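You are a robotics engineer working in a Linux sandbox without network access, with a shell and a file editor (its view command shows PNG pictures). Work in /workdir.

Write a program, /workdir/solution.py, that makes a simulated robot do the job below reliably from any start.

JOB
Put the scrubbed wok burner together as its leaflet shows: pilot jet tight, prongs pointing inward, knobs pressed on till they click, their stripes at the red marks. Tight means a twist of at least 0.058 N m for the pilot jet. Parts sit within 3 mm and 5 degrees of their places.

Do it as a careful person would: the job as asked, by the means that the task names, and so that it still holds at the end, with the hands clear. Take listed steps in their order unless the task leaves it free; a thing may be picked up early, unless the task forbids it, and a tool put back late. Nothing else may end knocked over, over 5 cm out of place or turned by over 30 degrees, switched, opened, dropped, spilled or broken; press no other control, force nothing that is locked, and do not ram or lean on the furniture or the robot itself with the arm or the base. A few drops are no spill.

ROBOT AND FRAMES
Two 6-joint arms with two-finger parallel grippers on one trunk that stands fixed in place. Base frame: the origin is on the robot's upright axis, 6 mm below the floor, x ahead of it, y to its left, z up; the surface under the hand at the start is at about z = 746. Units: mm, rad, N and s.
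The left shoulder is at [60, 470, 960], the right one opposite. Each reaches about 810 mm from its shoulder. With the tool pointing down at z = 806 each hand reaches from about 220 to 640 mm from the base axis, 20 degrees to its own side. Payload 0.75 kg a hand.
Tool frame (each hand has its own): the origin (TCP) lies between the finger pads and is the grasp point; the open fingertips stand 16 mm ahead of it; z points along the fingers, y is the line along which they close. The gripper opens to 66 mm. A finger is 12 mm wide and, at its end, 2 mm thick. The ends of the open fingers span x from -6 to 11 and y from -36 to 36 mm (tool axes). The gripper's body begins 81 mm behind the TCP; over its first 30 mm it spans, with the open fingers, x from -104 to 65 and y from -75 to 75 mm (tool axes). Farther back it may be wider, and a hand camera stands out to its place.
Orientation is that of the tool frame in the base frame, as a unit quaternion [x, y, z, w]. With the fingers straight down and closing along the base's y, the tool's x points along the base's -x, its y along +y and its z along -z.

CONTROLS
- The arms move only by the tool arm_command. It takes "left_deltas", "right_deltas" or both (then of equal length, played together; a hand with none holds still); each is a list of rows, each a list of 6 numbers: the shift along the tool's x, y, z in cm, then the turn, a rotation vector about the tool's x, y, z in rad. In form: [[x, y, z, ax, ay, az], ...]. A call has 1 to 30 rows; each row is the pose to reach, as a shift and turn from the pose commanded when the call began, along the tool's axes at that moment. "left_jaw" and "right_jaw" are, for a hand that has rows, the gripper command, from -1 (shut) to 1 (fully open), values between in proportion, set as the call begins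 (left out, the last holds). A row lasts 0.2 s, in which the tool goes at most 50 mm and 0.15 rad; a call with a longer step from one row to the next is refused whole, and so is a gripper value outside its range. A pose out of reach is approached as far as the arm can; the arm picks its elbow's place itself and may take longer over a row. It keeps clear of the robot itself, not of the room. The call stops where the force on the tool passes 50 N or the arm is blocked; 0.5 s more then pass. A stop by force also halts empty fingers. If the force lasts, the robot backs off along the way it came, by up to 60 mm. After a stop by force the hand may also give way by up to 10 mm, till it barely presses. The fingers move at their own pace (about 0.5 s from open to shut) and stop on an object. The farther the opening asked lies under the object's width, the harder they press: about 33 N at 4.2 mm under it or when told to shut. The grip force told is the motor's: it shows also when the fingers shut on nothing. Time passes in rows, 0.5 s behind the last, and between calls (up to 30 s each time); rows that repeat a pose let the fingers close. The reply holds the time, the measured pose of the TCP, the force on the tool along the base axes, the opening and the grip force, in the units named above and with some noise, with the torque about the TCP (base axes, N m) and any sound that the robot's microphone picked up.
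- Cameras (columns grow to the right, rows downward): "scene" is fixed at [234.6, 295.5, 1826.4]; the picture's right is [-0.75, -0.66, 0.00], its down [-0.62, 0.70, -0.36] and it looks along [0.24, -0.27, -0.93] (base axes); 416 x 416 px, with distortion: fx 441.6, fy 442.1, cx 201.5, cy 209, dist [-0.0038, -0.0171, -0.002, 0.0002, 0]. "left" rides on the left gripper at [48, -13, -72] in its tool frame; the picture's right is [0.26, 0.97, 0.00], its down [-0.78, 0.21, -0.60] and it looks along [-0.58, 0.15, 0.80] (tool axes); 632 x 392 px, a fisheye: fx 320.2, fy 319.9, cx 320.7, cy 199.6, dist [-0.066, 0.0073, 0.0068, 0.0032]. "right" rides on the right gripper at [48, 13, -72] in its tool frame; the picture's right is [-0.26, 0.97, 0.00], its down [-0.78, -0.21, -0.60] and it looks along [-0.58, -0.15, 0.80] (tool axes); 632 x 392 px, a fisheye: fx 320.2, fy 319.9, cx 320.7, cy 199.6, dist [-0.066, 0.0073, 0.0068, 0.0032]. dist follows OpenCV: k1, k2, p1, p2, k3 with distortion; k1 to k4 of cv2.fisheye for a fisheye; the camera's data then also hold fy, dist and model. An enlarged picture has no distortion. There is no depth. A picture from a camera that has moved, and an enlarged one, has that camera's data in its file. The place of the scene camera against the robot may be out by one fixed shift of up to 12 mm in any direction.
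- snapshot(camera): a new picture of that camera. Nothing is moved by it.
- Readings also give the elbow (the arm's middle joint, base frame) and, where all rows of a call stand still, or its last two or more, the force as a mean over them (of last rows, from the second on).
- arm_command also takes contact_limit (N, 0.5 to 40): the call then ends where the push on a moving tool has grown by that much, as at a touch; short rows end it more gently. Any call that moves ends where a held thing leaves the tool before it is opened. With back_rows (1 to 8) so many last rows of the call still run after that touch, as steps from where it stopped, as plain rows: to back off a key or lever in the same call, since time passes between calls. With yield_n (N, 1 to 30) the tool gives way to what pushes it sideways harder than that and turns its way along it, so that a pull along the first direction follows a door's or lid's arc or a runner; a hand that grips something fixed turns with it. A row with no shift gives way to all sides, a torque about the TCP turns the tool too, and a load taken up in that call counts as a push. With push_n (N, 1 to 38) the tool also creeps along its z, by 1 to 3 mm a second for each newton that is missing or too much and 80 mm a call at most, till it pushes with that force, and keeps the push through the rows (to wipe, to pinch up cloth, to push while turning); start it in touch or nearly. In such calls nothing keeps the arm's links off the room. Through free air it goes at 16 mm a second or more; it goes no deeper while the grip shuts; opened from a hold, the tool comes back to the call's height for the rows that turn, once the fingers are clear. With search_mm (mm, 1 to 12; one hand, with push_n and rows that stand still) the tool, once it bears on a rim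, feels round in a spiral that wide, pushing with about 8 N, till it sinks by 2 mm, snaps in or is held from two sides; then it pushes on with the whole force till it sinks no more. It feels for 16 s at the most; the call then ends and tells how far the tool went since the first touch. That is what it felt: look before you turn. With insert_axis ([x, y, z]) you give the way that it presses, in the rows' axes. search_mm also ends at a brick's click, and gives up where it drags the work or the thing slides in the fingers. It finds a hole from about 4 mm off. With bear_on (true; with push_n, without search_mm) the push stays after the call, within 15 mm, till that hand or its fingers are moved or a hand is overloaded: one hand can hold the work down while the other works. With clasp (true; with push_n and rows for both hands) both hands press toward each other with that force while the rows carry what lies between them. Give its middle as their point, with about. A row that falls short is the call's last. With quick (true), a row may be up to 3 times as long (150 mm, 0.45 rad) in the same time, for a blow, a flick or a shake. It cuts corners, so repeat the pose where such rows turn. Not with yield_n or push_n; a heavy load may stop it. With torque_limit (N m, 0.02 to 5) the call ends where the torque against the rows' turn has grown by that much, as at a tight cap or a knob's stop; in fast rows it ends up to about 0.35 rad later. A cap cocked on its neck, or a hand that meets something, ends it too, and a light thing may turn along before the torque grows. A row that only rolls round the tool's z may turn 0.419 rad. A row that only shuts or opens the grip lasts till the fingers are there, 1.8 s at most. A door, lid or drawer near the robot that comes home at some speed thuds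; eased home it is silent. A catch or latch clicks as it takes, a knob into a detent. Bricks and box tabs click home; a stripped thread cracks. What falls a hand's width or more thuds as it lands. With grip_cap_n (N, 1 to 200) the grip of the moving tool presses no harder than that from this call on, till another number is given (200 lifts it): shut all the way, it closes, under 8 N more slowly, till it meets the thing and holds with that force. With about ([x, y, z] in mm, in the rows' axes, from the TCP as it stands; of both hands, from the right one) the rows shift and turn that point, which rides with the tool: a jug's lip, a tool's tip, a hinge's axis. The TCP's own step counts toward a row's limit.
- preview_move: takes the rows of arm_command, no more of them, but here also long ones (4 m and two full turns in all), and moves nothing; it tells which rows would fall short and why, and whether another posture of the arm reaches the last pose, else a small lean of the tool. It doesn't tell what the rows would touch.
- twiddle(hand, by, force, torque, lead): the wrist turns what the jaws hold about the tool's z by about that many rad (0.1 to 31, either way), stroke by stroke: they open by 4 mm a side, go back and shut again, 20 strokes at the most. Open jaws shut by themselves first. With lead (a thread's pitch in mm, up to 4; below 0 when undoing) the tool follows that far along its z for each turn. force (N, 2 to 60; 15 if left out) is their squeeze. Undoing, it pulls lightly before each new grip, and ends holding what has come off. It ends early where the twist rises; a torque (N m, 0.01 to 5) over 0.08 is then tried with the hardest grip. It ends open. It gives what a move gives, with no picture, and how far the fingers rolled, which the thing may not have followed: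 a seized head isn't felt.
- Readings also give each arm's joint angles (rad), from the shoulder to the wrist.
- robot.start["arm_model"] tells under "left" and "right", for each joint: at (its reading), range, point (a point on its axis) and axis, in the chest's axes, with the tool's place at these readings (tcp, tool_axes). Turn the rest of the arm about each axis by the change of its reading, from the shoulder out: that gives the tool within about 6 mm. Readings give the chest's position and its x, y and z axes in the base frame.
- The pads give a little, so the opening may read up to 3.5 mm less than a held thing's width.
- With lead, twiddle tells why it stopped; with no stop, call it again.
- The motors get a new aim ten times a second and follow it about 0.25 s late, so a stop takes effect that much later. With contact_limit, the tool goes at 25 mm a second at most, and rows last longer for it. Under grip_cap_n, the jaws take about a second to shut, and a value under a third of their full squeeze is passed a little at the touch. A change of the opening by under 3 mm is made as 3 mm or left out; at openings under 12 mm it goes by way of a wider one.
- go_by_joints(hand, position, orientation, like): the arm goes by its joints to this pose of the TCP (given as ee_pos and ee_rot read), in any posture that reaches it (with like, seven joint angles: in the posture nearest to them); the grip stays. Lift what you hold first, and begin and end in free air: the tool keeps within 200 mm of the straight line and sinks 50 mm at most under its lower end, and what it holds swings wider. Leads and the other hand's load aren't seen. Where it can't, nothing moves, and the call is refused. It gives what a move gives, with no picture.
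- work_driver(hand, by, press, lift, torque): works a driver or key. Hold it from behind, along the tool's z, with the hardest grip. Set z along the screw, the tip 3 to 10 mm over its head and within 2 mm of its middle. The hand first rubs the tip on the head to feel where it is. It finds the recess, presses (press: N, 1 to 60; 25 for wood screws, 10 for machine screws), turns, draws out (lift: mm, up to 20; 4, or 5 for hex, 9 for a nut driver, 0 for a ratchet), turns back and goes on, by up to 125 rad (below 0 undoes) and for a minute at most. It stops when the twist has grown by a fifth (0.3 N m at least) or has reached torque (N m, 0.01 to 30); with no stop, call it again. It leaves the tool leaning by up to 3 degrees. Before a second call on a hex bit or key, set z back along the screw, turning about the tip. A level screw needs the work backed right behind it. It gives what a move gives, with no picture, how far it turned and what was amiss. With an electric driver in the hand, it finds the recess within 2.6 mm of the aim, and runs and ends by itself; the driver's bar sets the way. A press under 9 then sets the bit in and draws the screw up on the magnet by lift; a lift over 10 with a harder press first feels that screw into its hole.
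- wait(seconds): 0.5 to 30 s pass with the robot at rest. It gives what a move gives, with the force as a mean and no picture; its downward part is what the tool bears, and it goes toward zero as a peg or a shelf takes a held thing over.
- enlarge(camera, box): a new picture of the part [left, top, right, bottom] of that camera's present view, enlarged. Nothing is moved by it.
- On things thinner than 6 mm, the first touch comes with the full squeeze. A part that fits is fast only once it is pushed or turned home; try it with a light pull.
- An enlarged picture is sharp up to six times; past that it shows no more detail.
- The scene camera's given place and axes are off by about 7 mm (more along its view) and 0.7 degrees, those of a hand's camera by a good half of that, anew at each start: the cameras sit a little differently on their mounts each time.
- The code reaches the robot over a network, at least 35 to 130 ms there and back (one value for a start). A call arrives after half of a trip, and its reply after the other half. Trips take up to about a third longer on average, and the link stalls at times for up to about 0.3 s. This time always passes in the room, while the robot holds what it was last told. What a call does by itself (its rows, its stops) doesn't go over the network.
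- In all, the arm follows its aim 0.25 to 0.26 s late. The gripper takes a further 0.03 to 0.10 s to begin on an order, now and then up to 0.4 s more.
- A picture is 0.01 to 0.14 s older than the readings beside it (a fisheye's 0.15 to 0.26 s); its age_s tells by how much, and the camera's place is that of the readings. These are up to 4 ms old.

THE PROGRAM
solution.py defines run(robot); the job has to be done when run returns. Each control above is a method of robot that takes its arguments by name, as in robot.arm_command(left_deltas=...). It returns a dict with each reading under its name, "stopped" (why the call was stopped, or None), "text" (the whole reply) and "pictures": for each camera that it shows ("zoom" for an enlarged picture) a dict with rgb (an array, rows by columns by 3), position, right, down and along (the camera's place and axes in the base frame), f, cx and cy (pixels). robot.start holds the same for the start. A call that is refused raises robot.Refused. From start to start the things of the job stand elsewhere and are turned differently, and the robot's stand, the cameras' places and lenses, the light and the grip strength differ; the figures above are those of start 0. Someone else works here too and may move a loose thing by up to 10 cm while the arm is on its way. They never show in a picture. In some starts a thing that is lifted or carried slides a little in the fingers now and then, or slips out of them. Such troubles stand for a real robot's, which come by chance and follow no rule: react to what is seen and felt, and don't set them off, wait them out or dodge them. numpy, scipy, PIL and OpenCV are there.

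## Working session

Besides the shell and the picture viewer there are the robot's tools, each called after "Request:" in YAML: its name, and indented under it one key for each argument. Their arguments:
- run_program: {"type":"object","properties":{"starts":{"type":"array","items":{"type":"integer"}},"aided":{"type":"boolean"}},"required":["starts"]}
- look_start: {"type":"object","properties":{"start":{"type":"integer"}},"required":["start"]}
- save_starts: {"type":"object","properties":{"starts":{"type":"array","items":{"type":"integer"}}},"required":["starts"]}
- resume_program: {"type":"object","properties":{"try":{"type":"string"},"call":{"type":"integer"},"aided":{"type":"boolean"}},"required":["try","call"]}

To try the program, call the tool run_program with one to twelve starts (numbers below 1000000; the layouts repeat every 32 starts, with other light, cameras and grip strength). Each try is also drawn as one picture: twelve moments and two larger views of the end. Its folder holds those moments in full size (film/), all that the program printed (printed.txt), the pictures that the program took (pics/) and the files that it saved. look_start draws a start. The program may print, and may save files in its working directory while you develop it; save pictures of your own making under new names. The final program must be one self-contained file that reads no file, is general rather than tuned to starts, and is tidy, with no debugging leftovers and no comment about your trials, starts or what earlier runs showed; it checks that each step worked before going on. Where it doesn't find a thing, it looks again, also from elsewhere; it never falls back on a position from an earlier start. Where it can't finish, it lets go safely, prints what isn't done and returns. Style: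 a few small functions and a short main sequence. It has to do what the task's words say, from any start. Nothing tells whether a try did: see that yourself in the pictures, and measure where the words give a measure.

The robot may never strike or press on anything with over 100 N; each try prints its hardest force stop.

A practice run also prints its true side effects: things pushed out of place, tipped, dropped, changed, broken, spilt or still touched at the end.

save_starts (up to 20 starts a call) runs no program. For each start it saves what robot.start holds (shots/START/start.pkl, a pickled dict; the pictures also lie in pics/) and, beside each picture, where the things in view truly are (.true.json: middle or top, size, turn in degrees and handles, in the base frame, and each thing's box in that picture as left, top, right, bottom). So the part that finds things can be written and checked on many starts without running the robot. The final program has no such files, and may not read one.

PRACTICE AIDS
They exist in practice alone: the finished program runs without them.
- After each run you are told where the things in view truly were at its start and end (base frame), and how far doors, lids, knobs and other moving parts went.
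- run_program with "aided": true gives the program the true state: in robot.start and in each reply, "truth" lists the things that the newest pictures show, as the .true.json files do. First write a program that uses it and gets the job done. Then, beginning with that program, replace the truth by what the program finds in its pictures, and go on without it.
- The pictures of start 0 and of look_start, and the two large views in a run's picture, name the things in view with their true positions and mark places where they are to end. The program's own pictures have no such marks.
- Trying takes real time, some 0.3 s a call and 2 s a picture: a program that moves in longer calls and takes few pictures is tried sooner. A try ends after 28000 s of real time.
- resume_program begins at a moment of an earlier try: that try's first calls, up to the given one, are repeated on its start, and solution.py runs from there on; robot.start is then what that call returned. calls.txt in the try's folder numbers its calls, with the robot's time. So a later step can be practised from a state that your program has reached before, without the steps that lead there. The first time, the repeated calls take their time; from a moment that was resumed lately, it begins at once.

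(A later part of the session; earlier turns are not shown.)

```bash
cd /workdir && cat src/6see.py src/7plan.py
```

```text
# ---------------------------------------------------------------- finding things

def lock(pictures, things, others, sigma, reaches):
    """Corrects the pose of a camera's pictures by things whose places are known; returns the score."""
    M, score, _ = fit(pictures, things, others, sigma=sigma, reaches=reaches)
    for picture in pictures:
        picture.pose = inv(M) @ picture.pose
    return score


def lock_roughly(picture, yaws, reach):
    """Finds the burner in a picture whose pose is only roughly known; returns the score."""
    start, things, tries = picture.pose, [(BODY, ORIGIN), *SURROUNDINGS[:2]], []
    for yaw in yaws:
        picture.pose = turn("z", yaw * DEG) @ start
        (right, down), _ = Outline(picture, things[:2], SURROUNDINGS[1:], 150).slide(reach, 2)
        picture.pose = picture.pose @ motion(np.array([0, 0, 0, down, -right, 0]) / picture.focus[0])
        lock([picture], things, SURROUNDINGS[2:], (20, 20, 20, .08, .08, .1), (16, 12, 8, 5))
        tries.append((lock([picture], things[:1], SURROUNDINGS, (5, .02), (5, 3)), picture.pose))
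    score, picture.pose = max(tries, key=lambda t: t[0])
    return score


def spots(pictures, kind, known):
    """Rays from a camera to the patches of its pictures that look most like a kind of part, the best first."""
    (tone, inner, outer, height), eye = kind.spot, pictures[0].pose[:3, 3]
    x, y = np.meshgrid(np.arange(-420, 280, 2), np.arange(-600, 376, 2), indexing="ij")
    points, match = np.stack([x, y, np.full(x.shape, BOARD_TOP + height)], 2), np.zeros(x.shape)
    r = norm(np.mgrid[-outer - 10:outer + 11:2, -outer - 10:outer + 11:2], axis=0)
    on, around = (r >= inner) & (r <= outer), (r > inner - 10) & (r < outer + 10) & ((r < inner - 2) | (r > outer + 2))
    for picture in pictures:
        pixels = picture.project(points)
        contrast = cv2.filter2D(cv2.remap(picture.tone(tone), pixels.astype("f4"), None, cv2.INTER_LINEAR), -1,
                                on / on.sum() - around / around.sum())
        match = np.maximum(match, contrast * picture.holds(pixels, 15))
    peaks = (match == cv2.dilate(match, np.ones((19, 19)))) & (match > .1) & ((x < 160) | (abs(y) > 230))
    rays = unit(points[peaks] + [0, 0, min(kind.shape.middle[2] - height, 0)] - eye)
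    rank = match[peaks] * np.where(np.isinf(cast(eye, rays, SURROUNDINGS[:1])[0]), 1, .6)
    rays = rays[np.argsort(-rank)]
    return rays[np.isinf(cast(eye, rays, known)[0]) & np.isinf(pictures[0].free(rays))]


def hides(picture, thing):
    """Whether a thing hides the edges that the burner's body has behind it, as it must if it is really there."""
    outline, eye = Outline(picture, [(BODY, ORIGIN)], SURROUNDINGS, 2000), picture.pose[:3, 3]
    behind = np.isfinite(cast(eye, unit(outline.points - eye), [thing])[0])
    return behind.sum() < 20 or outline.peaks(outline.points, 1)[1][behind, 0].mean() < .5


def attitudes(kind, tilts):
    """Turns of a part that cover all ways to lie at these tilts."""
    rolls = spins(1) if kind.round else spins(12)
    return [yaw @ turn("y", tilt * DEG) @ roll for tilt in tilts for yaw in spins(1 + int(15 * np.sqrt(np.sin(tilt * DEG)))) for roll in rolls]


def evidence(picture, thing, others):
    """The length of a thing's edges that a picture shows, less what would be seen by chance."""
    outline = Outline(picture, [thing], others, 5000)
    return outline.weight @ (outline.peaks(outline.points, 2)[1][:, 0] - .35) if len(outline.points) else 0


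def search(picture, kind, ray, terrain, others):
    """The score and pose of a part that lies, any way up, about where a ray meets the ground."""
    eye, shape, found = picture.pose[:3, 3], kind.shape, []
    for tilts in (kind.tilts, [t for t in range(0, 181, 30) if t not in kind.tilts]):
        tries = []
        for R in attitudes(kind, tilts):
            T = terrain.landing(shape, R, eye, ray)
            scale, outline = norm(apply(T, shape.middle) - eye) / picture.focus[0], Outline(picture, [(shape, T)], others, 60)
            if len(outline.points) > 8:
                pixels, score = outline.slide(int(13 / scale), max(1, round(.8 / scale)))
                tries.append((score, shift(*picture.pose[:3, :2] @ pixels * scale) @ T))
        for keep, reaches in ((8, (12, 7)), (3, (5, 3))):
            best, tries = sorted(tries, key=lambda t: -t[0])[:keep], []
            for _, T in best:
                T = terrain.landing(shape, T, eye, unit(apply(T, shape.middle) - eye))
                M, score, _ = fit([picture], [(shape, T)], others, sigma=(3, 3, .7, .15, .15, .15), reaches=reaches, count=200)
                tries.append((score, M @ T))
        found += [(score, T, evidence(picture, (shape, T), others) * (1 if tilts is kind.tilts else .8))
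                  for score, T in tries if hides(picture, (shape, T))]
        score, T, _ = max(found, key=lambda t: t[2], default=(0, None, 0))
        if score > .66:
            break
    return score, T


def track(picture, shape, T, spread, others, doubt):
    """The score, pose and spread of a thing in a picture, given a rough pose and the spread of that.

    doubt is the spread of the picture's own pose. A thing that shows far from where it was expected is taken to have moved."""
    middle, eye, wide = apply(T, shape.middle), picture.pose[:3, 3], spread + blur(1, .06)
    scale, sigma, tries = norm(middle - eye) / picture.focus[0], np.sqrt(np.diag(wide)), []
    reach = int(np.clip((2 * sigma[:3].max() + shape.radius * np.median(sigma[3:])) / scale, 6, 40))
    for k, start in enumerate([*np.zeros((2, 6)), *np.eye(6)[3:], *-np.eye(6)[3:]]):
        guess = about(middle, motion(1.3 * sigma * start)) @ T
        outline = Outline(picture, [(shape, guess)], others, 100)
        if len(outline.points) > 8:
            if k:
                guess = shift(*picture.pose[:3, :2] @ outline.slide(reach, 2)[0] * scale) @ guess
            guess = fit([picture], [(shape, guess)], others, sigma=wide, reaches=(min(reach, 20), min(reach, 10), 6) if k else (8, 5), count=200)[0] @ guess
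            off = twist_of(about(-middle, guess @ inv(T)))
            tries.append((evidence(picture, (shape, guess), others) - off @ np.linalg.solve(wide, off), guess))
    if not tries:
        return np.nan, T, spread
    guess, loose = max(tries, key=lambda t: t[0])[1], blur(3, .1)
    M, score, cov = fit([picture], [(shape, guess)], others, sigma=loose, reaches=(4, 3))
    seen, ray, off = inv(cov) - inv(loose), np.r_[.01 * (middle - eye), 0, 0, 0], twist_of(about(-middle, M @ guess @ inv(T)))
    seen = np.linalg.solve(4 * np.eye(6) + seen @ (doubt + np.outer(ray, ray)), seen)
    surprise = off @ np.linalg.solve(np.eye(6) + seen @ spread, seen) @ off
    spread = inv(seen + inv(spread) / max(surprise / 4, 1))
    return score, about(middle, motion(spread @ seen @ off)) @ T, spread


# ---------------------------------------------------------------- planning

class Terrain:
    """The heights of all that stands on the table, on a grid."""
    CELL, CORNER, CELLS = 2, np.array([-500, -700]), np.array([450, 700])

    def __init__(self, things, stand, board):
        grid = np.stack(np.meshgrid(*[c + self.CELL * np.arange(n) for c, n in zip(self.CORNER, self.CELLS)], 0, indexing="ij"), -1)[:, :, 0]
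        x, y, _ = np.moveaxis(apply(inv(board), grid), 2, 0)
        leaflet, cloth = (x > 160) & (abs(y) < 240), (y > 380) & (abs(x + 30) < 140)
        areas = [(abs(grid + [25, 0, 0]) <= [134, 110, 0]).all(2), (abs(x + 10) <= 170) & (abs(y) <= 370), leaflet, cloth, apply(inv(stand), grid)[..., 0] < 195]
        self.exact = np.select(areas, [0, BOARD_TOP, 4 * (x - 170), np.minimum(.6 * (y - 445), 100), stand[2, 3] + 850], TABLE_TOP)
        for shape, T in [(BODY, ORIGIN), (BOARD, board), *things]:
            points = apply(T, shape.cloud(1.7))
            np.maximum.at(self.exact, self.cells(points), points[:, 2])
        self.near, self.wide = [cv2.dilate(self.exact, cv2.getStructuringElement(cv2.MORPH_ELLIPSE, (n, n))) for n in (3, 11)]
        self.firm = cv2.erode(np.where(leaflet | cloth, TABLE_TOP, self.exact), np.ones((5, 5)))

    def cells(self, points):
        index = np.clip(np.rint((points[..., :2] - self.CORNER) / self.CELL), 0, self.CELLS - 1).astype(int)
        return index[..., 0], index[..., 1]

    def gap(self, poses, points, heights):
        """How far the points, carried to each of the poses, stay above the heights."""
        p = points @ np.swapaxes(poses[..., :3, :3], -1, -2) + poses[..., None, :3, 3]
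        return (p[..., 2] - heights[self.cells(p)]).min(-1)

    def landing(self, shape, R, eye, ray):
        """The pose of a shape, turned by R, that has come down along a ray with its middle until it rests."""
        centred, height = shift(*-apply(R, shape.middle)) @ R, BOARD_TOP + 20
        for _ in range(3):
            height -= self.gap(shift(*eye + ray * (height - eye[2]) / ray[2]) @ centred, shape.cloud(5), self.firm)
        return shift(*eye + ray * (height - eye[2]) / ray[2]) @ centred

    def crowding(self, poses, opening):
        """How closely tool poses pass the things around them: infinite where they would touch."""
        tips, rest = fingertips(opening).cloud(5), np.r_[knuckles(opening).cloud(12), PALM.cloud(16)]
        near = np.minimum(self.gap(poses, tips, self.near), self.gap(poses, rest, self.near) - 4)
        wide = np.minimum(self.gap(poses, tips, self.wide), self.gap(poses, rest, self.wide) - 14)
        return np.where(near > 0, np.clip(-wide / 5, 0, 2), np.inf)

    def headroom(self, T, points, margin):
        """How far a pose has to rise for the points that it carries to pass over everything."""
        return max(0., margin - self.gap(T, points, self.wide))


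def options(arms, kind, pose, terrain, seating=False):
    """For each arm and grip, the cost of holding a part in a pose, and the tool's pose in the part's frame."""
    holds, costs, best = kind.alike[:, None] @ np.array([g["pose"] for g in kind.grips]), [], []
    tools = pose @ holds
    slant = np.arccos(np.clip(-tools[..., 2, 2], -1, 1))
    for arm in arms:
        cost = np.maximum(strain(arm.solve(tools)), strain(arm.solve(shift(z=35) @ tools)))
        cost += 3 * slant ** 2 - tools[..., 2, 0] + [g["penalty"] / 2 for g in kind.grips]
        cost[slant > 72 * DEG] = np.inf
        for k, grip in enumerate(kind.grips):
            cost[np.argsort(cost[:, k])[14:], k] = np.inf
            left = np.isfinite(cost[:, k])
            if left.any():
                cost[left, k] += terrain.crowding(tools[left, k], min(grip["width"] + 6, 66) if seating else grip["opening"])
        costs.append(cost.min(0))
        best.append(holds[cost.argmin(0), np.arange(len(kind.grips))])
    return np.concatenate(costs), np.concatenate(best)


def stands(kind, terrain):
    """Free places to set a part down for a new grip: the pose to let go in, and the pose in which it then rests."""
    if kind is PRONG:
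        return [(T @ R, T @ R) for T in SOCKETS for R in spins(2) if terrain.gap(T, np.array([[0, 0, 20]]), terrain.near) > 0]
    turns = [(R, R) for R in spins(1 if kind.round else 8)]
    if kind is JET:
        turns += [(R, R) for R in spins(8) @ turn("y", np.pi / 2)]
    if kind is KNOB:
        turns += [(R @ turn("x", lean * DEG), R) for R in spins(8) for lean in (35, -35)]
    places = [shift(-260, y, TABLE_TOP) for y in range(-240, 161, 80)]
    clear = lathe([(r, 1) for r in np.arange(0, kind.shape.radius + 5, 10)]).reshape(-1, 3)
    return [tuple(T @ shift(z=-apply(R, kind.shape.cloud(5))[:, 2].min()) @ R for R in pair)
            for T in places if terrain.gap(T, clear, terrain.wide) > 0 for pair in turns]


class Move:
    """One arm's taking a part and setting it down at a goal."""
    DETOUR = 3

    def __init__(self, arms, part, goal, taking, giving, later):
        k = np.argmin(taking[0] + giving[0])
        self.arm, self.other = arms if k < len(part.kind.grips) else arms[::-1]
        self.part, self.grip, self.cost, self.last = part, part.kind.grips[k % len(part.kind.grips)], taking[0][k] + giving[0][k] + later, not later
        self.hold, self.start, self.goal = taking[1][k], part.pose, goal @ giving[1][k] @ inv(taking[1][k])

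    def foot(self):
        """Where the middle of the part's foot is in the tool's frame."""
        return inv(self.hold)[:3, 3]

    def over(self, height, inward=0, aside=0):
        """The tool's pose with the part over its goal, and off it toward the shoulder or to the side."""
        x, y = unit((self.arm.base - self.goal)[:2, 3])
        return shift(inward * x - aside * y, inward * y + aside * x, height) @ self.goal @ self.hold


def plan(bench, part, seat):
    """The first move of the best way to bring a part to its seat, by way of up to two stands."""
    arms, kind, terrain = bench.arms, part.kind, bench.terrain(part)
    around = bench.terrain(part, *[p for p in bench.parts if p.kind in (INNER, CROWN)]) if kind is RING else terrain
    taking, seating = options(arms, kind, part.pose, terrain), options(arms, kind, shift(z=kind.drop) @ seat, around, True)
    moves, detour = [Move(arms, part, seat, taking, seating, 0)], Move.DETOUR * (2 if kind is PRONG else 1)
    if moves[0].cost > taking[0].min() + seating[0].min() + detour:
        places = stands(kind, terrain)
        giving = [options(arms, kind, put, terrain) for put, _ in places]
        retaking = np.array([g[0] if np.allclose(put, rest) else options(arms, kind, rest, terrain)[0] + 3 for g, (put, rest) in zip(giving, places)])
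        if places:
            later = (retaking + seating[0]).min(1) + detour
            later = np.minimum(later, ((retaking[:, None] + np.array([g[0] for g in giving])).min(2) + later).min(1) + detour)
            moves += [Move(arms, part, put, taking, g, cost) for (put, _), g, cost in zip(places, giving, later)]
    return min(moves, key=lambda move: move.cost)


def strokes(bench, part, seat):
    """The arm, and its tool's poses, that give the pilot jet a quarter turn most easily."""
    terrain, found = bench.terrain(part), []
    for arm, grip in product(bench.arms, grips((0, 0, 17), 0, 9, 14, 30, 55)):
        tools = seat @ spins(24)[::-1] @ grip["pose"]
        cost = strain(arm.solve(tools)) + terrain.crowding(tools, 30) + 3 * np.arccos(-tools[0, 2, 2]) ** 2
        found += [(np.roll(cost, -k)[:7].max(), arm, np.roll(tools, -k, 0)[:7]) for k in range(24)]
    return min(found, key=lambda f: f[0])[1:]
```

```bash
cd /workdir && cat src/8bench.py src/9act.py
```

```text
# ---------------------------------------------------------------- the workplace

class Part:
    def __init__(self, kind, pose=None):
        self.kind, self.pose, self.spread, self.seat = kind, pose, blur(1, .02), None

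    def middle(self):
        return apply(self.pose, self.kind.shape.middle)


def viewpoint(arm, point, swing, tilt, roll, distance):
    """A tool pose from which the camera sees a point between the fingertips, or the nearest that the arm reaches."""
    away = unit((point - arm.base[:3, 3]) * [1, 1, 0])
    R = turn("z", np.arctan2(away[1], away[0]) + swing * DEG) @ turn("y", np.pi - tilt * DEG) @ turn("z", roll * DEG)
    T = shift(*point) @ R @ shift(*-arm.mount[:3, 3] - distance * unit(arm.PAD - arm.mount[:3, 3]))
    while arm.solve(T)[2] < .55 and (T[:3, 3] - arm.base[:3, 3]) @ away > 300:
        T = shift(*-10 * away) @ T
    return T


class Bench:
    """The robot's arms and cameras, and what is known of the parts."""
    LOOKOUTS = np.array([(-60, -280, -40), (-200, -40, -40), (-30, 260, -40), (40, 0, -20)])

    def __init__(self, robot):
        self.arms = []
        self.arms += [Arm(robot, name, self.arms) for name in ("left", "right")]
        self.scene, self.stand, self.board = Camera(robot, "scene", self.arms), ORIGIN, ORIGIN
        self.parts = [Part(PRONG, T) for T in HOLDERS] + [Part(kind) for kind in (GUARD, RING, FLAME, KNOB, KNOB, CROWN, INNER, JET)]

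    def things(self, *without):
        return [(p.kind.shape, p.pose) for p in self.parts if p not in without and p.pose is not None]

    def terrain(self, *without):
        return Terrain(self.things(*without), self.stand, self.board)

    def backdrop(self, *without):
        return [(BODY, ORIGIN), (CASING, ORIGIN), (BOARD, self.board), (TABLE, self.board), *self.things(*without)]

    def find_burner(self):
        self.scene.mount = shift(-580, -10, -800) @ self.scene.lens.given
        picture = self.scene.zoom(np.zeros(3), 420)
        lock_roughly(picture, range(-16, 17, 4), 110)
        self.scene.mount = picture.pose
        pictures = [self.scene.zoom(np.array([-25, 0, 0]), 160), *[self.scene.zoom(p, 240) for p in self.LOOKOUTS[[0, 2]]]]
        if lock(pictures, [(BODY, ORIGIN), (BOARD, ORIGIN)], SURROUNDINGS[::2], (10, .03), (8, 5, 3)) < .3:
            raise Mishap("the burner is not to be seen")
        self.scene.mount = pictures[0].pose
        leaning = self.scene.mount @ inv(self.scene.lens.given)
        self.stand = turn("z", twist_of(leaning)[5]) @ shift(*-inv(leaning)[:3, 3])
        self.restand(ORIGIN)

    def find(self, part, camera, views):
        """Searches some pictures of a camera for a part; tells whether it was found."""
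        kind, terrain = part.kind, self.terrain(part)
        for ray in spots(views, kind, self.things(part))[:6]:
            T = terrain.landing(kind.shape, turn("y", kind.tilts[0] * DEG), camera.eye()[:3, 3], ray)
            picture = camera.zoom(apply(T, kind.shape.middle), 2.5 * kind.shape.radius)
            score, T = search(picture, kind, ray, terrain, self.backdrop(part))
            if score > .5:
                part.pose, part.spread = T, blur((4, 4, 2), .1)
                return True
        return False

    def survey(self):
        """Finds every part whose place is not known: with the scene camera, and else with the hands' cameras."""
        for arm in self.arms:
            self.park(arm, 1.2)
        views = [self.scene.zoom(point, 300) for point in self.LOOKOUTS]
        lost = [part for part in self.parts if part.pose is None and not self.find(part, self.scene, views)]
        for point, arm in zip(self.LOOKOUTS, [self.arms[k] for k in (1, 1, 0, 0)]):
            if lost:
                self.travel(arm, viewpoint(arm, point, 0, 0, 0, 350))
                views = [arm.snapshot()]
                lost = [part for part in lost if not self.find(part, arm, views)]
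                self.park(arm)

    def calibrate(self, arm):
        """Finds how an arm's camera sits, by its fingers, and how its joints' readings err, by views of the burner."""
        views = []
        for swing, tilt, roll in ((0, 15, 0), (40, 10, 0), (-30, 20, 60), (-25, 35, 110), (0, 25, -70)):
            arm.follow(arm.solve(viewpoint(arm, np.array([-25, 0, 0]), swing * arm.side, tilt, roll * arm.side, 270)), pace=45, rest=2)
            views.append((arm.angles, arm.snapshot(), arm.zoom(np.array([-25, 0, 0]), 160)))
        pictures = [picture for view in views for picture in view[1:]]
        for picture in pictures:
            picture.pose, picture.masks = arm.mount, [(knuckles(66), inv(arm.mount))]
        M, score, _ = fit(pictures, [(fingertips(66), ORIGIN)], (), arm.mount[:3, 3], (4, .005), (40, 30, 20, 10, 5, 3))
        arm.mount = arm.bracket = inv(M) @ arm.mount
        for angles, whole, close in views:
            whole.pose = arm.pose(angles) @ arm.mount
            whole.masks = close.masks = [(shape, inv(arm.mount)) for shape, _ in arm.shapes()]
            lock_roughly(whole, (0,) if len(arm.sightings) > 2 else range(-8, 9, 4), 16 if len(arm.sightings) > 2 else 70)
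            close.pose = whole.pose
            if lock([whole, close], [(BODY, ORIGIN)], self.backdrop()[1:], (5, .02), (5, 3)) > .5:
                arm.calibrate(angles, whole.pose, np.array([-25, 0, 0]), blur(.2, .002))
        if score < .4 or len(arm.sightings) < 3:
            raise Mishap(f"the {arm.name} arm cannot be calibrated")

    def view(self, arm, part):
        """A picture of a part and the spread of the picture's pose, which is corrected by the burner where that shows."""
        picture, middle, doubt = arm.look(part.middle()), part.middle(), blur(.7, .004)
        if norm(middle[:2]) < 160 and middle[2] > 0:
            masks, picture.masks = picture.masks, [*picture.masks, (part.kind.shape, inv(picture.pose) @ part.pose)]
            self.keep_up(picture, things := self.backdrop(part))
            M, score, cov = fit([picture], things[:2], things[2:], middle, blur((1.5, 1.5, 1), .005), (6, 4, 3))
            picture.masks = masks
            if score > .45:
                picture.pose, doubt = inv(M) @ picture.pose, cov
        return picture, doubt

    def keep_up(self, picture, things):
        """Follows the burner where a picture shows that it has slid on its board."""
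        for reaches in ((20, 12, 8, 5), (50, 35, 24, 16, 10, 5)):
            M, score, _ = fit([picture], things[:2], things[2:], np.zeros(3), blur((8, 8, .01), (1e-5, 1e-5, .06)), reaches, 300)
            if score > .5:
                if norm(twist_of(M) * [1, 1, 0, 0, 0, 100]) > 1.5:
                    picture.pose = inv(M) @ picture.pose
                    self.restand(inv(M))
                return

    def restand(self, M):
        """Moves the robot, and all else that is not on the burner, against the burner."""
        self.stand, self.board, self.scene.mount = M @ self.stand, M @ self.board, M @ self.scene.mount
        for arm in self.arms:
            arm.base = self.stand @ arm.shoulder
        for part in self.parts:
            if part.pose is not None and (part.middle()[2] < 0 or any(arm.held is part for arm in self.arms)):
                part.pose = M @ part.pose

    def observe(self, arm, part):
        """Updates a part's pose from a picture of an arm's camera; returns the score, NaN where the part is hidden."""
        picture, doubt = self.view(arm, part)
        score, T, spread = track(picture, part.kind.shape, part.pose, part.spread, self.backdrop(part), doubt + blur(.15, .004))
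        if score > .35:
            part.pose, part.spread = T, spread
        return score

    def travel(self, arm, goal, opening=None):
        """Swings an arm to a pose, just high enough to pass over everything."""
        points, terrain, other = hand_cloud(66), self.terrain(arm.held), self.other(arm)
        if arm.held:
            points = np.r_[hand_cloud(arm.opening), apply(inv(arm.pose()) @ arm.held.pose, arm.held.kind.shape.cloud(8))]
        ends, heights = np.array([arm.angles, np.clip(arm.solve(goal), LOWEST - .06, HIGHEST + .02)]), np.maximum(terrain.wide, -10)
        for level in range(10, 300, 10):
            a, b = [arm.raised(q, level - z) for q, z in zip(ends, terrain.gap(arm.pose(ends), points, 0 * heights))]
            if terrain.gap(arm.pose(np.linspace(a, b, 40)), points, heights).min() > 18:
                break
        if cdist(np.concatenate([arm.bulk(q) for q in (*np.linspace(a, b, 12)[1:], ends[1])]), other.bulk(other.angles)).min() < 50 and not other.held:
            self.park(other)
        arm.follow(a, b, pace=26 if arm.held else 45, opening=opening, rest=0)
        arm.follow(ends[1], pace=22)

    def other(self, arm):
        return self.arms[arm is self.arms[0]]

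    def park(self, arm, swing=.1):
        q = np.array([arm.side * swing, -.35, 2.05, 0, 1.44, 0])
        if abs(arm.angles - q).max() > .1:
            self.travel(arm, arm.pose(q), opening=66)

    def watch(self, arm, part):
        """Takes an arm's camera to where it sees a part well, across the line along which its place is least known."""
        other, terrain, point, views = self.other(arm), self.terrain(), part.middle(), []
        doubt, here = part.spread[:3, :3] / np.trace(part.spread[:3, :3]), arm.pose()
        rival = np.concatenate([other.bulk(other.angles) - [0, 0, z] for z in (0, 40)])
        poses = [viewpoint(arm, point, swing, tilt, 0, distance + part.kind.shape.radius / 2)
                 for swing, tilt, distance in product((-50, -25, 0, 25, 50), (0, 15, 30), (200, 260, 330))]
        for T in [here, *poses]:
            q, eye = arm.solve(T), T @ arm.mount
            if terrain.gap(T, hand_cloud(66), terrain.wide) > 20 and (not other.held or cdist(rival, arm.bulk(q)).min() > 65):
                arm.lens.pose = eye
                arm.lens.masks = [(s, inv(eye) @ P) for s, P in other.shapes()] + [(s, inv(arm.mount)) for s, _ in arm.shapes()]
                ray, far = unit(point - eye[:3, 3]), norm(point - eye[:3, 3])
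                shown = Outline(arm.lens, [(part.kind.shape, part.pose)], self.backdrop(part)).weight.sum() * far
                views.append((strain(q) / 3 + max(far, 200) / 250 + 2 * ray @ doubt @ ray - 3 * np.log(shown + 1) - .4 * (T is here), T))
        if not views:
            raise Mishap(f"no clear view of the {part.kind.name}")
        best = min(views, key=lambda view: view[0])[1]
        if best is not here:
            self.travel(arm, best, opening=66)


# ---------------------------------------------------------------- handling a part

def hover(bench, tool, opening, move=None):
    """The pose over a tool pose at which the hand, and what it carries in a move, is above the things around."""
    points = hand_cloud(opening)
    if move:
        points = np.r_[points, apply(inv(move.hold), move.part.kind.shape.cloud(5))]
    return shift(z=bench.terrain(move and move.part).headroom(tool, points, 12)) @ tool


def misfit(part, seat):
    """How far a part is beside and above a seat (mm), and how much it is tilted and turned (degrees)."""
    T = inv(seat) @ part.pose
    return np.array([norm(T[:2, 3]), T[2, 3], np.arccos(min(T[2, 2], 1)) / DEG, 0 if part.kind.round else abs(np.arctan2(T[1, 0], T[0, 0])) / DEG])


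def gauge(bench, move, spread, helped=False):
    """Measures how a part sits in the hand, with the other hand's camera as well if the own one is not enough."""
    part = move.part
    part.pose, part.spread = move.arm.pose() @ inv(move.hold), spread
    seen = move.arm.opening > .5 and bench.observe(move.arm, part) > .35
    if move.arm.opening > .5 and (helped or not seen):
        part.spread = part.spread if seen else blur(5, .25)
        bench.watch(move.other, part)
        seen |= bench.observe(move.other, part) > .35
    if not seen:
        raise Mishap(f"the {part.kind.name} has slipped")
    move.hold = inv(part.pose) @ move.arm.pose()


def lift(bench, move):
    """Raises a part over its neighbours; while it is too heavy for the shoulder, it is drawn inward along the freest way."""
    arm, part, terrain, start = move.arm, move.part, bench.terrain(move.part), move.arm.pose()
    arm.held, inward = part, unit((arm.base - start)[:3, 3] * [1, 1, 0])
    if part.kind.weight < 3:
        return arm.reach(hover(bench, shift(z=15) @ start, arm.opening, move))
    ways = [np.array([shift(*apply(turn("z", a * DEG), k * inward)) for k in range(0, 300, 20)]) for a in (0, 12, -12, 24, -24, 36, -36)]
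    needs = [overloaded(arm.solve(way @ start), arm.load, 10.3).sum() for way in ways]
    way, need = min(zip(ways, needs), key=lambda w: (terrain.gap(w[0][:w[1] + 1] @ part.pose, part.kind.shape.cloud(8), terrain.exact) < -6).sum())
    for k in range(bool(need), min(need + 6, len(way))):
        goal = shift(z=32 if k >= need else 12) @ way[k] @ start
        arm.follow(arm.solve(hover(bench, goal, arm.opening, move)), pace=20, rest=2 * (k >= need))
        if k >= need and (arm.pose() - start)[2, 3] > 19:
            return


def pick(bench, move):
    """Grips a part and lifts it."""
    arm, part, grip = move.arm, move.part, move.grip
    bench.travel(arm, hover(bench, part.pose @ move.hold, 66), opening=66)
    part.spread += blur(1, .02)
    if bench.observe(arm, part) < .4:
        raise Mishap(f"the {part.kind.name} is no longer there")
    tool = part.pose @ move.hold
    arm.reach(hover(bench, tool, grip["opening"]), grip["opening"])
    arm.tare()
    if not arm.lower(tool) and grip["width"] == 4 and part.kind is RING:
        arm.lower(shift(z=-8) @ tool, within=None, push=2.5)
    arm.ease()
    if (arm.pose() - tool)[2, 3] > 6:
        raise Mishap(f"the fingers do not get round the {part.kind.name}")
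    arm.jaws(0)
    if abs(arm.opening - grip["width"]) > 8 or arm.opening < .5:
        raise Mishap(f"the grip missed the {part.kind.name}")
    move.hold = inv(part.pose) @ arm.pose()
    lift(bench, move)
    gauge(bench, move, blur(2, .06))


def insert(bench, move, offset, helped):
    """Lines a held part up over its goal and lowers it; tells whether it went in."""
    arm, part, kind = move.arm, move.part, move.part.kind
    if misfit(part, move.goal)[1] < kind.depth + 6:
        arm.reach(move.over(kind.depth + 18))
    gauge(bench, move, blur(1.2, .04), helped)
    if misfit(part, move.goal)[2:].max() > 1.5:
        arm.reach(move.over(misfit(part, move.goal)[1]))
    arm.tare()
    arm.lower(move.over(kind.drop or kind.depth + 2.5, *offset), move.foot())
    if not kind.drop and arm.feel(move.goal[2, 3] + kind.depth - 5, move.foot(), 4):
        arm.lower(move.over(-3), move.foot(), within=None, push=2.5)
    arm.ease()
    gauge(bench, move, blur(1, .04), helped)
    beside, above, *skew = misfit(part, move.goal)
    if beside > 4 or above > kind.drop + kind.depth / 2:
        return False
    if max(skew) > 2 and not kind.round:
        arm.nudge(arm.solve(move.over(above)), rest=1)
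    return True


def click_on(move):
    """Presses a knob down its shaft, harder and harder, until it clicks."""
    for force in range(6, 39, 4):
        move.arm.press(move.foot(), force)
        if clicked := any(sound in str(move.arm.reply.get("heard")) for sound in ("snap", "click")):
            break
    move.arm.ease()
    return clicked


def let_go(bench, arm):
    """Opens the fingers a little and raises them clear."""
    arm.held = None
    arm.follow(arm.angles, opening=min(arm.opening + 10, 66), rest=2)
    arm.reach(hover(bench, arm.pose(), arm.opening))


def place(bench, move):
    """Carries a part to its goal and lets go of it there."""
    arm, part, kind = move.arm, move.part, move.part.kind
    bench.travel(arm, hover(bench, move.over(0), arm.opening, move))
    part.pose = arm.pose() @ inv(move.hold)
    if move.last or kind is PRONG:
        offsets = (.8, 0), (.8, 0), (.8, 0), (2.3, 0), (.8, 1.5), (.8, -1.5), (-.7, 0)
        if not any(insert(bench, move, offset, k > 1) for k, offset in enumerate(offsets)):
            raise Mishap(f"the {kind.name} does not go in")
    else:
        arm.tare()
        arm.lower(move.over(-10), within=None, push=2.5)
        arm.ease()
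    if move.last and kind is KNOB and not click_on(move):
        raise Mishap("the knob does not click")
    let_go(bench, arm)
    part.pose, part.spread = move.goal, blur(1.5, .04)


def tighten(bench, part, seat):
    """Screws the pilot jet down stroke by stroke, until it has twice withstood well over the twist that is asked for."""
    arm, tools = strokes(bench, part, seat)
    bench.travel(arm, hover(bench, tools[0], 30), opening=30)
    arm.tare()
    arm.lower(tools[0])
    part.pose = shift(z=-1.5) @ seat
    for force in [10] * 14 + [200] * 3:
        pic = bench.view(arm, part)[0]
        tr = [t for t in _truth['t'] if 'jet' in t['name']][0]
        pickle.dump(dict(png=cv2.imencode('.png',pic.rgb)[1],pose=pic.pose,focus=pic.focus,centre=pic.centre,fisheye=pic.fisheye,masks=[P for _,P in pic.masks],op=[a.opening for a in bench.arms],tr=tr),open('t%04d.pkl'%_N[0],'wb'))
        path = arm.solve(tools)
        arm.follow(path[0], rest=0)
        arm.jaws(0, grip_cap_n=force)
        arm.follow(*path[1:], pace=45)
        gripped = arm.twist
        arm.jaws(30, grip_cap_n=200)
        say("   twist %.2f/%d" % (gripped - arm.twist, tr['yaw']))
        arm.follow(*path[-2::-1], pace=45)
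    let_go(bench, arm)


# ---------------------------------------------------------------- the job

TIGHT = .058
STEPS = [(JET, STUD @ shift(z=6)), (INNER, ORIGIN), (CROWN, shift(z=32.8)), (RING, ORIGIN), (FLAME, shift(z=26)), (GUARD, ORIGIN),
         *[(PRONG, T) for T in SOCKETS], *[(KNOB, T @ shift(z=3.8)) for T in SHAFTS]]


def seated(part, seat):
    return (misfit(part, seat) < [2.8, 2.8, 3.2, 4.5]).all()


def locate(bench, part, seat):
    """Takes a close look at a part with the hand that is to take it; searches the table where it is not found."""
    for _ in range(3):
        if part.pose is not None:
            arm = plan(bench, part, seat).arm
            bench.watch(arm, part)
            part.spread = part.spread + blur((2, 2, .5), .01)
            if bench.observe(arm, part) > .45:
                return
        part.pose = None
        bench.survey()
    raise Mishap(f"the {part.kind.name} is not to be found")


def deliver(bench, part, seat):
    """Moves a part one stage toward its seat; tells whether it is then seen to be in it."""
    locate(bench, part, seat)
    if seated(part, seat):
        return True
    move = plan(bench, part, seat)
    if np.isinf(move.cost):
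        raise Mishap(f"the {part.kind.name} is out of reach")
    pick(bench, move)
    place(bench, move)
    return bench.observe(move.arm, part) > .45 and seated(part, seat)


def recover(bench):
    """Sets down what a hand still holds, and raises both clear."""
    for arm in bench.arms:
        if arm.held and arm.opening > .5:
            arm.tare()
            arm.lower(shift(z=-200) @ arm.pose(), within=10, push=2.5)
            arm.ease()
        let_go(bench, arm)


def install(bench, kind, seat):
    """Puts a part in its seat, starting over after a mishap."""
    loose = [part for part in bench.parts if part.kind is kind and part.seat is None]
    part = min(loose, key=lambda part: np.inf if part.pose is None or len(loose) == 1 else plan(bench, part, seat).cost)
    for _ in range(8):
        try:
            if deliver(bench, part, seat):
                if kind is JET:
                    tighten(bench, part, seat)
                part.seat = seat
                return
        except Mishap:
            recover(bench)
    raise Mishap(f"the {kind.name} cannot be put in")


def prepare(bench):
    for arm in bench.arms:
        arm.jump(np.array([-.6 * arm.side, 0, 1.75, 0, 1.39, 0]))
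        arm.follow(np.array([1.2 * arm.side, -.35, 2.05, 0, 1.44, 0]), pace=45, opening=66)
    bench.find_burner()
    bench.survey()
    for arm in bench.arms:
        bench.calibrate(arm)
        bench.park(arm)
```

```bash
cd /workdir && cat src/dbg.py src/full.py src/mk.sh src/x12.py dev/ed.py dev/lg.sh dev/br.sh dev/sn.py dev/p3.py dev/p4.py dev/util.py; ls; ls dev runs | head -150; df -h . | tail -1
```

```text
import pickle,time as _t,traceback,os
np.set_printoptions(suppress=True,linewidth=220,precision=1)
_L=open('log.txt','w');_N=[0,0];_T0=_t.time();_B=[];_truth={};_TT={}
def say(*a): print('[%d]'%_N[0],*a,file=_L,flush=True)
class _R:
    def __init__(s,r): s.r=r;s.start=r.start;s.Refused=r.Refused
    def __getattr__(s,n):
        def f(**k):
            if _t.time()-_T0>_LIM[1]: raise Cut
            t=_t.time();x=getattr(s.r,n)(**k);_N[0]+=1;_TT[n]=_TT.get(n,0)+_t.time()-t
            if n in('snapshot','enlarge'):
                if x.get('truth'): _truth['t']=x['truth'];_world(x['truth'])
            else:
                ex=[l for l in x['text'].split('\n') if not l.startswith(('time','left_','right_','chest','truth','stops so')) and 'joints allow' not in l]
                if ex or x['stopped']: say('!!',x['stopped'],ex)
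            return x
        return f
def _draw(pic,things,others):
    I=(255*(pic.rgb/255.)**.7).astype('u1')
    for th,ot in zip(things,others):
        o=Outline(pic,[th],ot)
        if not len(o.points): continue
        pl,st=o.peaks(o.points,3);now=pic.project(o.points)
        good=(st*np.exp(-(pl-(now*o.normal).sum(1)[:,None])**2/4.5)).max(1)
        for p,g in zip(now,good): cv2.circle(I,tuple(int(v) for v in p*16),10,(0,255,0) if g>.4 else (255,0,255),-1,cv2.LINE_AA,4)
    cv2.putText(I,str(_N[0]),(4,20),0,.7,(255,255,0),2);cv2.imwrite('o%04d.jpg'%_N[0],I[...,::-1])
def _tw(T): return twist_of(T)*[1,1,1,57.3,57.3,57.3]
_KINDS={id(k.shape):k for k in (JET,INNER,CROWN,RING,FLAME,GUARD,PRONG,KNOB)}
def _tr(kind,T):
    if 'W' not in _truth: return ''
    c=[(apply(_truth['W'],t['centre'])-apply(T,kind.shape.middle),t['tilt']) for t in _truth.get('t',[]) if t['name']==kind.name]
    return 'truth%s t%d'%min(c,key=lambda x:norm(x[0])) if c else ''
_track=track
def track(picture,shape,T,spread,others,doubt):
    r=_track(picture,shape,T,spread,others,doubt);k=_KINDS[id(shape)];m=apply(T,shape.middle)
    say('  track',k.name,'%.2f'%r[0],'moved',_tw(about(-m,r[1]@inv(T))),'sd',np.sqrt(np.diag(r[2]))*[1,1,1,57,57,57],'at',r[1][:3,3],'t%.1f'%np.degrees(np.arccos(min(1,r[1][2,2]))),_tr(k,r[1]))
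    _draw(picture,[(shape,r[1]),(BODY,ORIGIN)],[others,[(shape,r[1]),*others[1:]]])
    nm=lambda L:[(_KINDS[id(s)].name,P) for s,P in L if id(s) in _KINDS]
    pickle.dump(dict(png=cv2.imencode('.png',picture.rgb)[1],pose=picture.pose,focus=picture.focus,centre=picture.centre,fisheye=picture.fisheye,masks=[P for _,P in picture.masks],op=[a.opening for a in _B[0].arms],kind=k.name,T=T,spread=spread,others=nm(others),doubt=doubt,result=r),open('t%04d.pkl'%_N[0],'wb'))
    return r
_fit=fit
def fit(pictures,things,*a,**k):
    r=_fit(pictures,things,*a,**k)
    if things[0][0] is BODY and len(a)==5 and norm(twist_of(r[0])*[1,1,0,0,0,100])>1.5: say('  SLID %.2f'%r[1],_tw(r[0]))
    if things[0][0] is BODY and len(a)==4: say('  lock %.2f'%r[1],_tw(about(-a[1],r[0])),'sd',np.sqrt(np.diag(r[2]))[:3])
    return r
_search=search
def search(picture,kind,ray,terrain,others):
    r=_search(picture,kind,ray,terrain,others)
    if r[1] is None: say('  search',kind.name,'none');return r
    say('  search',kind.name,'%.2f'%r[0],r[1][:3,3],'t%.0f'%np.degrees(np.arccos(min(1,r[1][2,2]))),_tr(kind,r[1]));_draw(picture,[(kind.shape,r[1])],[others]);return r
def _wrap(owner,name,before=None,after=None):
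    f=owner[name] if isinstance(owner,dict) else getattr(owner,name)
    def g(*a,**k):
        if before: say(name,*before(*a,**k))
        n=_N[0];r=f(*a,**k)
        if after: say(' ',name,'n=%d'%(_N[0]-n),*after(r,*a,**k))
        return r
    owner.__setitem__(name,g) if isinstance(owner,dict) else setattr(owner,name,g)
def _mv(b,m,*a):
    return (m.part.kind.name,m.arm.name,'slant %.0f'%np.degrees(np.arccos(-m.hold[2,2])),'up' if m.hold[2,0]>0 else 'down','w',m.grip['width'],'op',m.arm.opening,'cost %.1f'%m.cost,'last' if m.last else 'stand',m.goal[:3,3],'time',m.arm.reply['time'],'real %.0f'%(_t.time()-_T0))
_wrap(globals(),'pick',_mv);_wrap(globals(),'place',_mv)
_wrap(Arm,'lower',None,lambda r,s,goal,point=Arm.PAD,*a,**k:(r,'F %.1f/%.1f'%(s.support,s.idle),apply(s.pose(),point)-apply(goal,point),_tw(s.pose()@inv(goal))[3:],'q',np.array2string(s.angles,precision=2)))
_wrap(Arm,'feel',None,lambda r,s,floor,point,*a,**k:(r,'F %.1f'%(s.support-s.idle),apply(s.pose(),point)))
_wrap(Arm,'press',None,lambda r,s,point,f:(f,'F',s.reply[s.name+'_wrist_force'],'%.1f'%(s.support-s.idle),apply(s.pose(),point)))
_wrap(globals(),'insert',None,lambda r,b,m,*a:(r,misfit(m.part,m.goal)))
_wrap(globals(),'seated',None,lambda r,p,seat:(r,misfit(p,seat)))
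_wrap(Arm,'jaws',None,lambda r,s,o,**k:(o,s.opening,s.reply[s.name+'_grasp_force']))
def _cal(r,b,s):
    d=np.array([_tw(A@s.pose(q)@s.mount@B) for q,A,B,_ in s.sightings]);return (s.name,len(d),'rms',np.array2string(np.sqrt((d*d).mean(0)),precision=2),s.errors[:6]*57.3,s.errors[6:12],s.errors[12:]*57.3,'mount',s.mount[:3,3])
_wrap(Bench,'calibrate',None,_cal)
_send=Arm.send;_S=[]
def _snd(s,aims,*a,**k):
    try: _send(s,aims,*a,**k)
    finally: _S.append(dict(n=_N[0],arm=s.name,aim=s.aim,q=s.angles,way=s.way,lead=s.lead(s.angles),load=s.load,t=s.reply['time'],pose=s.pose(),F=s.reply[s.name+'_wrist_force'],M=s.reply[s.name+'_ft_torque'],op=s.opening,g=s.reply[s.name+'_grasp_force'],by=[f.name for f in traceback.extract_stack()[-6:-1]]))
Arm.send=_snd
_mi=Mishap.__init__
_LIM=[3,2700]
class Cut(BaseException): pass
def _minit(s,*a):
    say('MISHAP',*a);_mi(s,*a);_LIM[0]-=1
    if _B: keep(_B[0])
    if _LIM[0]<=0: raise Cut
Mishap.__init__=_minit
_bi=Bench.__init__
def _binit(s,r): _B.append(s);_bi(s,r)
Bench.__init__=_binit
def keep(b):
    pickle.dump(dict(W=_truth.get('W'),scene=b.scene.mount,board=b.board,arms=[{k:v for k,v in a.__dict__.items() if k not in('robot','hands','lens','held')} for a in b.arms],held=[a.held and b.parts.index(a.held) for a in b.arms],parts=[(p.pose,p.spread,p.seat) for p in b.parts],n=_N[0]),open('k%04d.pkl'%_N[0],'wb'));say('KEPT')
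def restore(robot,run,n):
    import glob
    d=sorted(glob.glob('/workdir/runs/%s*'%run))[0];k=pickle.load(open(d+'/k%04d.pkl'%n,'rb'));robot.start=pickle.load(open(d+'/start.pkl','rb'));pickle.dump(robot.start,open('start.pkl','wb'))
    b=Bench(robot);b.scene.mount=k['scene'];_N[0]=n;b.board=k.get('board',ORIGIN)
    if k['W'] is not None: _truth['W']=k['W']
    for a,x,h in zip(b.arms,k['arms'],k.get('held',[None]*2)): a.__dict__.update(x);a.held=None if h is None else b.parts[h]
    b.stand=b.arms[0].base@inv(b.arms[0].shoulder)
    for p,x in zip(b.parts,k['parts']): p.pose,p.spread,p.seat=x
    return b
def _world(L):
    t=[t for t in L if 'body' in t['name']]
    if t: t=t[0];_truth['W']=inv(shift(*t['centre'][:2],t['foot_top_z'][0]+45)@turn('z',(t['yaw']+90)*DEG)@shift(17.5))
def run(robot):
    _world(robot.start.get('truth',[]))
    pickle.dump(robot.start,open('start.pkl','wb'))
    try: main(_R(robot))
    except Cut: print('CUT')
    finally: pickle.dump(_S,open('sends.pkl','wb'));print('real %.0f s'%(_t.time()-_T0),{k:round(v) for k,v in _TT.items()})
def main(robot):
    b=Bench(robot);prepare(b);keep(b)
    for kind,seat in STEPS:
        say('STEP',kind.name);install(b,kind,seat);keep(b)
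    for a in b.arms: b.park(a)
#!/bin/bash
cd /workdir/src
cat 1geo.py 2parts.py 3vis.py 4kin.py 5arm.py 6see.py 7plan.py 8bench.py $(ls 9*.py 2>/dev/null) > /tmp/core.py
cat /tmp/core.py "$@" > ../solution.py
_LIM[:]=[8,1300]
def main(robot):
    b=Bench(robot);prepare(b);keep(b)
    part=[p for p in b.parts if p.kind is RING][0]
    V=[(35,21),(35,18),(35,15),(35,None),(50,19),(25,19),(50,16)];k=int(robot.start['pictures']['scene']['rgb'].sum())%3;V=V[k:3]+V[:k]+V[3:]
    for slant,z in V:
        G=grips((0,34,32),0,16,4,16,50) if z is None else grips((0,42.5,z),0,16,22,34,50)
        RING.grips=[g for g in G if abs(np.degrees(np.arccos(-g['pose'][2,2]))-slant)<1]
        say('VARIANT',slant,z)
        try:
            arm=b.arms[1]
            b.watch(arm,part);part.spread=blur(6,.1)
            if not b.observe(arm,part)>.45: part.pose=None;b.survey()
            t=options(b.arms,RING,part.pose,b.terrain(part));t[0][:len(RING.grips)]=np.inf
            move=Move(b.arms,part,part.pose,t,t,1)
            if np.isinf(move.cost): continue
            _lip[0]=z is None
            pick(b,move);h0=t[1][t[0].argmin()]
            def rep(tag):
                gauge(b,move,blur(3,.15));d=inv(move.hold)[:3,2];d0=inv(h0)[:3,2]
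                say('HOLD',slant,z,tag,'op',arm.opening,'slant %.0f'%abs(np.degrees(np.arctan2(d[0],-d[2]))),'droop %.0f'%np.degrees(np.arcsin(d[1])),'tipz %.1f'%apply(move.hold,[3.6,0,16])[2],'F %.1f'%arm.support)
            rep('lifted');here=arm.pose();q=arm.raised(arm.angles,50)
            for _ in range(2):
                arm.follow(q,q-[.15,0,0,0,0,0],q,pace=26,rest=20);rep('swung')
            arm.follow(arm.solve(here));arm.tare();arm.lower(shift(z=-90)@here,within=10,push=5);arm.ease();part.pose=arm.pose()@inv(move.hold);let_go(b,arm)
        except Mishap: recover(b)
_lip=[0]
import os,re
os.chdir('/workdir/src')
def sub(fn,a,b,cnt=1):
    s=open(fn).read();assert a in s,(fn,a);open(fn,'w').write(s.replace(a,b,cnt))
def put(fn,name,code):
    """replace def/class `name` (first match) by code"""
    s=open(fn).read();m=re.search(r'^( *)(def|class) %s\b'%name,s,re.M);assert m,(fn,name)
    e=re.compile(r'\n+(?= {0,%d}\S)|\n*\Z'%len(m[1])).search(s,m.end())
    code=code.strip('\n')
    open(fn,'w').write(s[:m.start()]+code+s[e.start() if code else e.end():])
#!/bin/bash
# compact log: lg.sh RUN [from] [to]
d=$(ls -d /workdir/runs/$1* | head -1)
grep -v ' lock ' $d/log.txt | awk -F'[][]' -v a=${2:-0} -v b=${3:-99999} '$2>=a && $2<=b' | sed -E 's/ sd \[[^]]*\]//; s/ +/ /g; s/\[ /[/g; s/ \]/]/g; s/ q \[.*//' | cut -c1-170
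#!/bin/bash
# brief log
/workdir/dev/lg.sh $1 $2 $3 | grep -E 'STEP|\] pick|MISHAP|!!|insert n|twist|seated.*True|feel' | sed -E 's/ w [0-9]+ op [0-9.]+//; s/ n=[0-9]+//' | awk '/twist/{printf "%s ",$3;next}/STEP/{next}/feel/{printf "F%s ",$5;next}/pick/{printf "\n"}{printf "%s ",$0}END{print ""}' | cut -c1-900
from util import *
run,a,b=sys.argv[1],int(sys.argv[2]),int(sys.argv[3])
d=sorted(glob.glob('/workdir/runs/%s*'%run))[0]
np.set_printoptions(precision=1)
for s in pickle.load(open(d+'/sends.pkl','rb')):
    if a<=s['n']<=b: print(s['n'],s['arm'][0],s['pose'][:3,3],np.array2string(s['q'][1:3],precision=3),'lag',((s['q']-s['aim'])*1000).round().astype(int),'F',s['F'],s['op'],s['g'],'/'.join(x for x in s['by'] if x not in('g','main','run','install','follow')))
from p1 import *
for s in map(int,sys.argv[1:]):
    W,P=layout(s);b=Bench.__new__(Bench);b.arms=[A('L',W),A('R',W)];b.stand=W;b.parts=[Part(k,T) for k,T in P];o=[];t0=time.time()
    for kind,seat in STEPS:
        w=''
        for _ in range(4):
            m=min((plan(b,p,seat) for p in b.parts if p.kind is kind and p.seat is None),key=lambda m:m.cost)
            w+='%s%02d%s%s'%(m.arm.name,round(np.degrees(np.arccos(-m.hold[2,2]))),'u' if m.hold[2,0]>0 else 'd','.~=#'[m.grip['penalty']]);m.part.pose=m.goal
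            if m.last: m.part.seat=seat;w+='%.0f'%m.cost;break
        o.append(w)
    print('%2d'%s,' '.join(o),'%.0fs'%(time.time()-t0),flush=True)
from p1 import *
def setup(s,upto):
    W,P=layout(s);b=Bench.__new__(Bench);b.arms=[A('L',W),A('R',W)];b.stand=W;b.parts=[Part(k,T) for k,T in P]
    for kind,seat in STEPS[:upto]:
        p=[p for p in b.parts if p.kind is kind and p.seat is None][0];p.pose=p.seat=seat
    return b
def show(tag,kind,c,n=6):
    G=len(kind.grips)
    print('  ',tag,' '.join('%s%02d%s%s%.1f'%('LR'[k//G],round(np.degrees(np.arccos(-kind.grips[k%G]['pose'][2,2]))),'u' if kind.grips[k%G]['pose'][2,0]>0 else 'd','.~=#'[kind.grips[k%G]['penalty']],c[k]) for k in np.argsort(c)[:n] if np.isfinite(c[k])))
if __name__=='__main__':
  for a in sys.argv[1:]:
    s,k=map(int,a.split(':'));b=setup(s,k);kind,seat=STEPS[k];p=[p for p in b.parts if p.kind is kind and p.seat is None][0];t=b.terrain(p)
    print(s,kind.name,p.pose[:3,3],'axis',p.pose[:3,2],'dist seat',[round(norm((seat-x.base)[:2,3])) for x in b.arms],'pick',[round(norm((p.pose-x.base)[:2,3])) for x in b.arms])
    show('take',kind,options(b.arms,kind,p.pose,t)[0]);se=options(b.arms,kind,shift(z=kind.drop)@seat,t,True)[0];show('seat',kind,se)
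    if kind is PRONG:
        for put,_ in stands(kind,t):
            c=options(b.arms,kind,put,t)[0]
            if np.isfinite(c+se).any(): show('retake %s'%put[:2,3],kind,np.where(np.isfinite(se),c,np.inf))
import sys,pickle,glob,time
sys.path.insert(0,'/tmp');sys.path.insert(1,'/workdir/dev')
from core import *
from ld import mont
np.set_printoptions(suppress=True,linewidth=200,precision=2)
def draw(pic,outl,scale=1,gamma=.7):
    I=(255*(pic.rgb/255.)**gamma).astype('u1')
    if scale!=1: I=cv2.resize(I,None,fx=scale,fy=scale,interpolation=cv2.INTER_CUBIC)
    for o in outl:
        if not len(o.points): continue
        pl,st=o.peaks(o.points,3);now=pic.project(o.points)
        good=(st*np.exp(-(pl-(now*o.normal).sum(1)[:,None])**2/4.5)).max(1)
        for p,g in zip(now,good): cv2.circle(I,tuple(int(v) for v in ((p+.5)*scale-.5)*16),12,(0,255,0) if g>.4 else (255,0,255),-1,cv2.LINE_AA,4)
    return I
import json
def world(s):
    t=[t for t in json.load(open(f'/workdir/shots/{s}/pics/000_scene.true.json'))['things'] if 'body' in t['name']][0]
    return inv(shift(*t['centre'][:2],t['foot_top_z'][0]+45)@turn('z',(t['yaw']+90)*DEG)@shift(17.5))
def tload(run,n):
    d=pickle.load(open(sorted(glob.glob('/workdir/runs/%s*'%run))[0]+'/t%04d.pkl'%n,'rb'))
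    P=d['pose'];data=dict(rgb=cv2.imdecode(d['png'],1),position=P[:3,3],right=P[:3,0],down=P[:3,1],along=P[:3,2],f=d['focus'][0],fy=d['focus'][1],cx=d['centre'][0]+.5,cy=d['centre'][1]+.5)
    if d['fisheye'] is not None: data.update(model='fisheye',dist=d['fisheye'])
    p=Picture(data);sh=[s for o in d['op'] for s in (fingertips(round(o)),knuckles(round(o)),PALM)];p.masks=list(zip(sh,d['masks']));return p,d
def crop(p,shape,T,scale,gamma=.5,dots=True,pad=15):
    o=Outline(p,[(shape,T)]);I=draw(p,[o] if dots else [],scale,gamma);px=p.project(apply(T,shape.quads.reshape(-1,3)))
    a,b=np.maximum(px.min(0)-pad,0).astype(int)*scale,(px.max(0)+pad).astype(int)*scale;return I[a[1]:b[1],a[0]:b[0]]
def sheet(L,fn,cols):
    H=max(i.shape[0] for i in L);W=max(i.shape[1] for i in L);L=[np.pad(i,((0,H-i.shape[0]),(0,W-i.shape[1]),(0,0))) for i in L]
    while len(L)%cols: L.append(L[0]*0)
    cv2.imwrite(fn,np.vstack([np.hstack(L[i:i+cols]) for i in range(0,len(L),cols)])[...,::-1])
import re
KINDS={k.name:k for k in (JET,INNER,CROWN,RING,FLAME,GUARD,PRONG,KNOB)}
def tracks(runs,kind,lo=.5):
    """(run,n,picture,d,true middle,true tilt)"""
    for run in runs:
        for l in open(sorted(glob.glob('/workdir/runs/%s*'%run))[0]+'/log.txt'):
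            m=re.match(r'\[(\d+)\] +track %s (\S+) .*truth\[(.*)\] t(\d+)'%kind.name,l)
            if m and float(m[2])>lo:
                off=np.array(m[3].split(),float)
                if norm(off)<9:
                    p,d=tload(run,int(m[1]));d['others']=[(BODY,ORIGIN),*SURROUNDINGS,*[(KINDS[k].shape,T) for k,T in d['others']]]
                    yield run,int(m[1]),p,d,apply(d['result'][1],kind.shape.middle)+off,int(m[4])
dev
pics
runs
shots
solution.py
src
start0
tmp
dev:
P.json
a.py
b1.py
b2.py
ba.py
br.sh
c1.py
c2.py
cal12.pkl
core_old.py
e1.py
e2.py
e3.py
e4.py
e5.py
e6.py
e7.py
ed.py
geo.py
hv12.pkl
hv6.pkl
jr.py
ld.py
lg.sh
lib0.py
mk.sh
models.py
p1.py
p3.py
p4.py
rect.py
rect2.py
s1.py
s2.py
s3.py
sn.py
t1.py
t2.py
t3.py
t4.py
t5.py
t6.py
t7.py
t8.py
t9.py
tq.py
util.py
v1.py
v2.py
v3.py
v4.py
v5.py
v6.py
vis.py

runs:
004_start2
005_start2
006_start1
007_start1
008_start1
009_start1
010_start1
011_start1
011_start2
012_start1
013_start1
014_start24
014_start3
015_start11
015_start13
015_start17
015_start2
015_start29
015_start30
015_start9
016_start1
017_start1
018_start1
019_start1
020_start1
021_start1
022_start1
022_start5
023_start1
024_start1
025_start1
026_start1
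027_start1
028_start1
029_start1
030_start1
031_start1
031_start12
031_start5
031_start7
032_start0
032_start1
032_start13
032_start21
032_start5
032_start9
033_start0
033_start1
033_start10
033_start13
033_start16
033_start19
033_start21
033_start22
033_start4
033_start5
/dev/vda        252G  3.6G   78G   5% /
```

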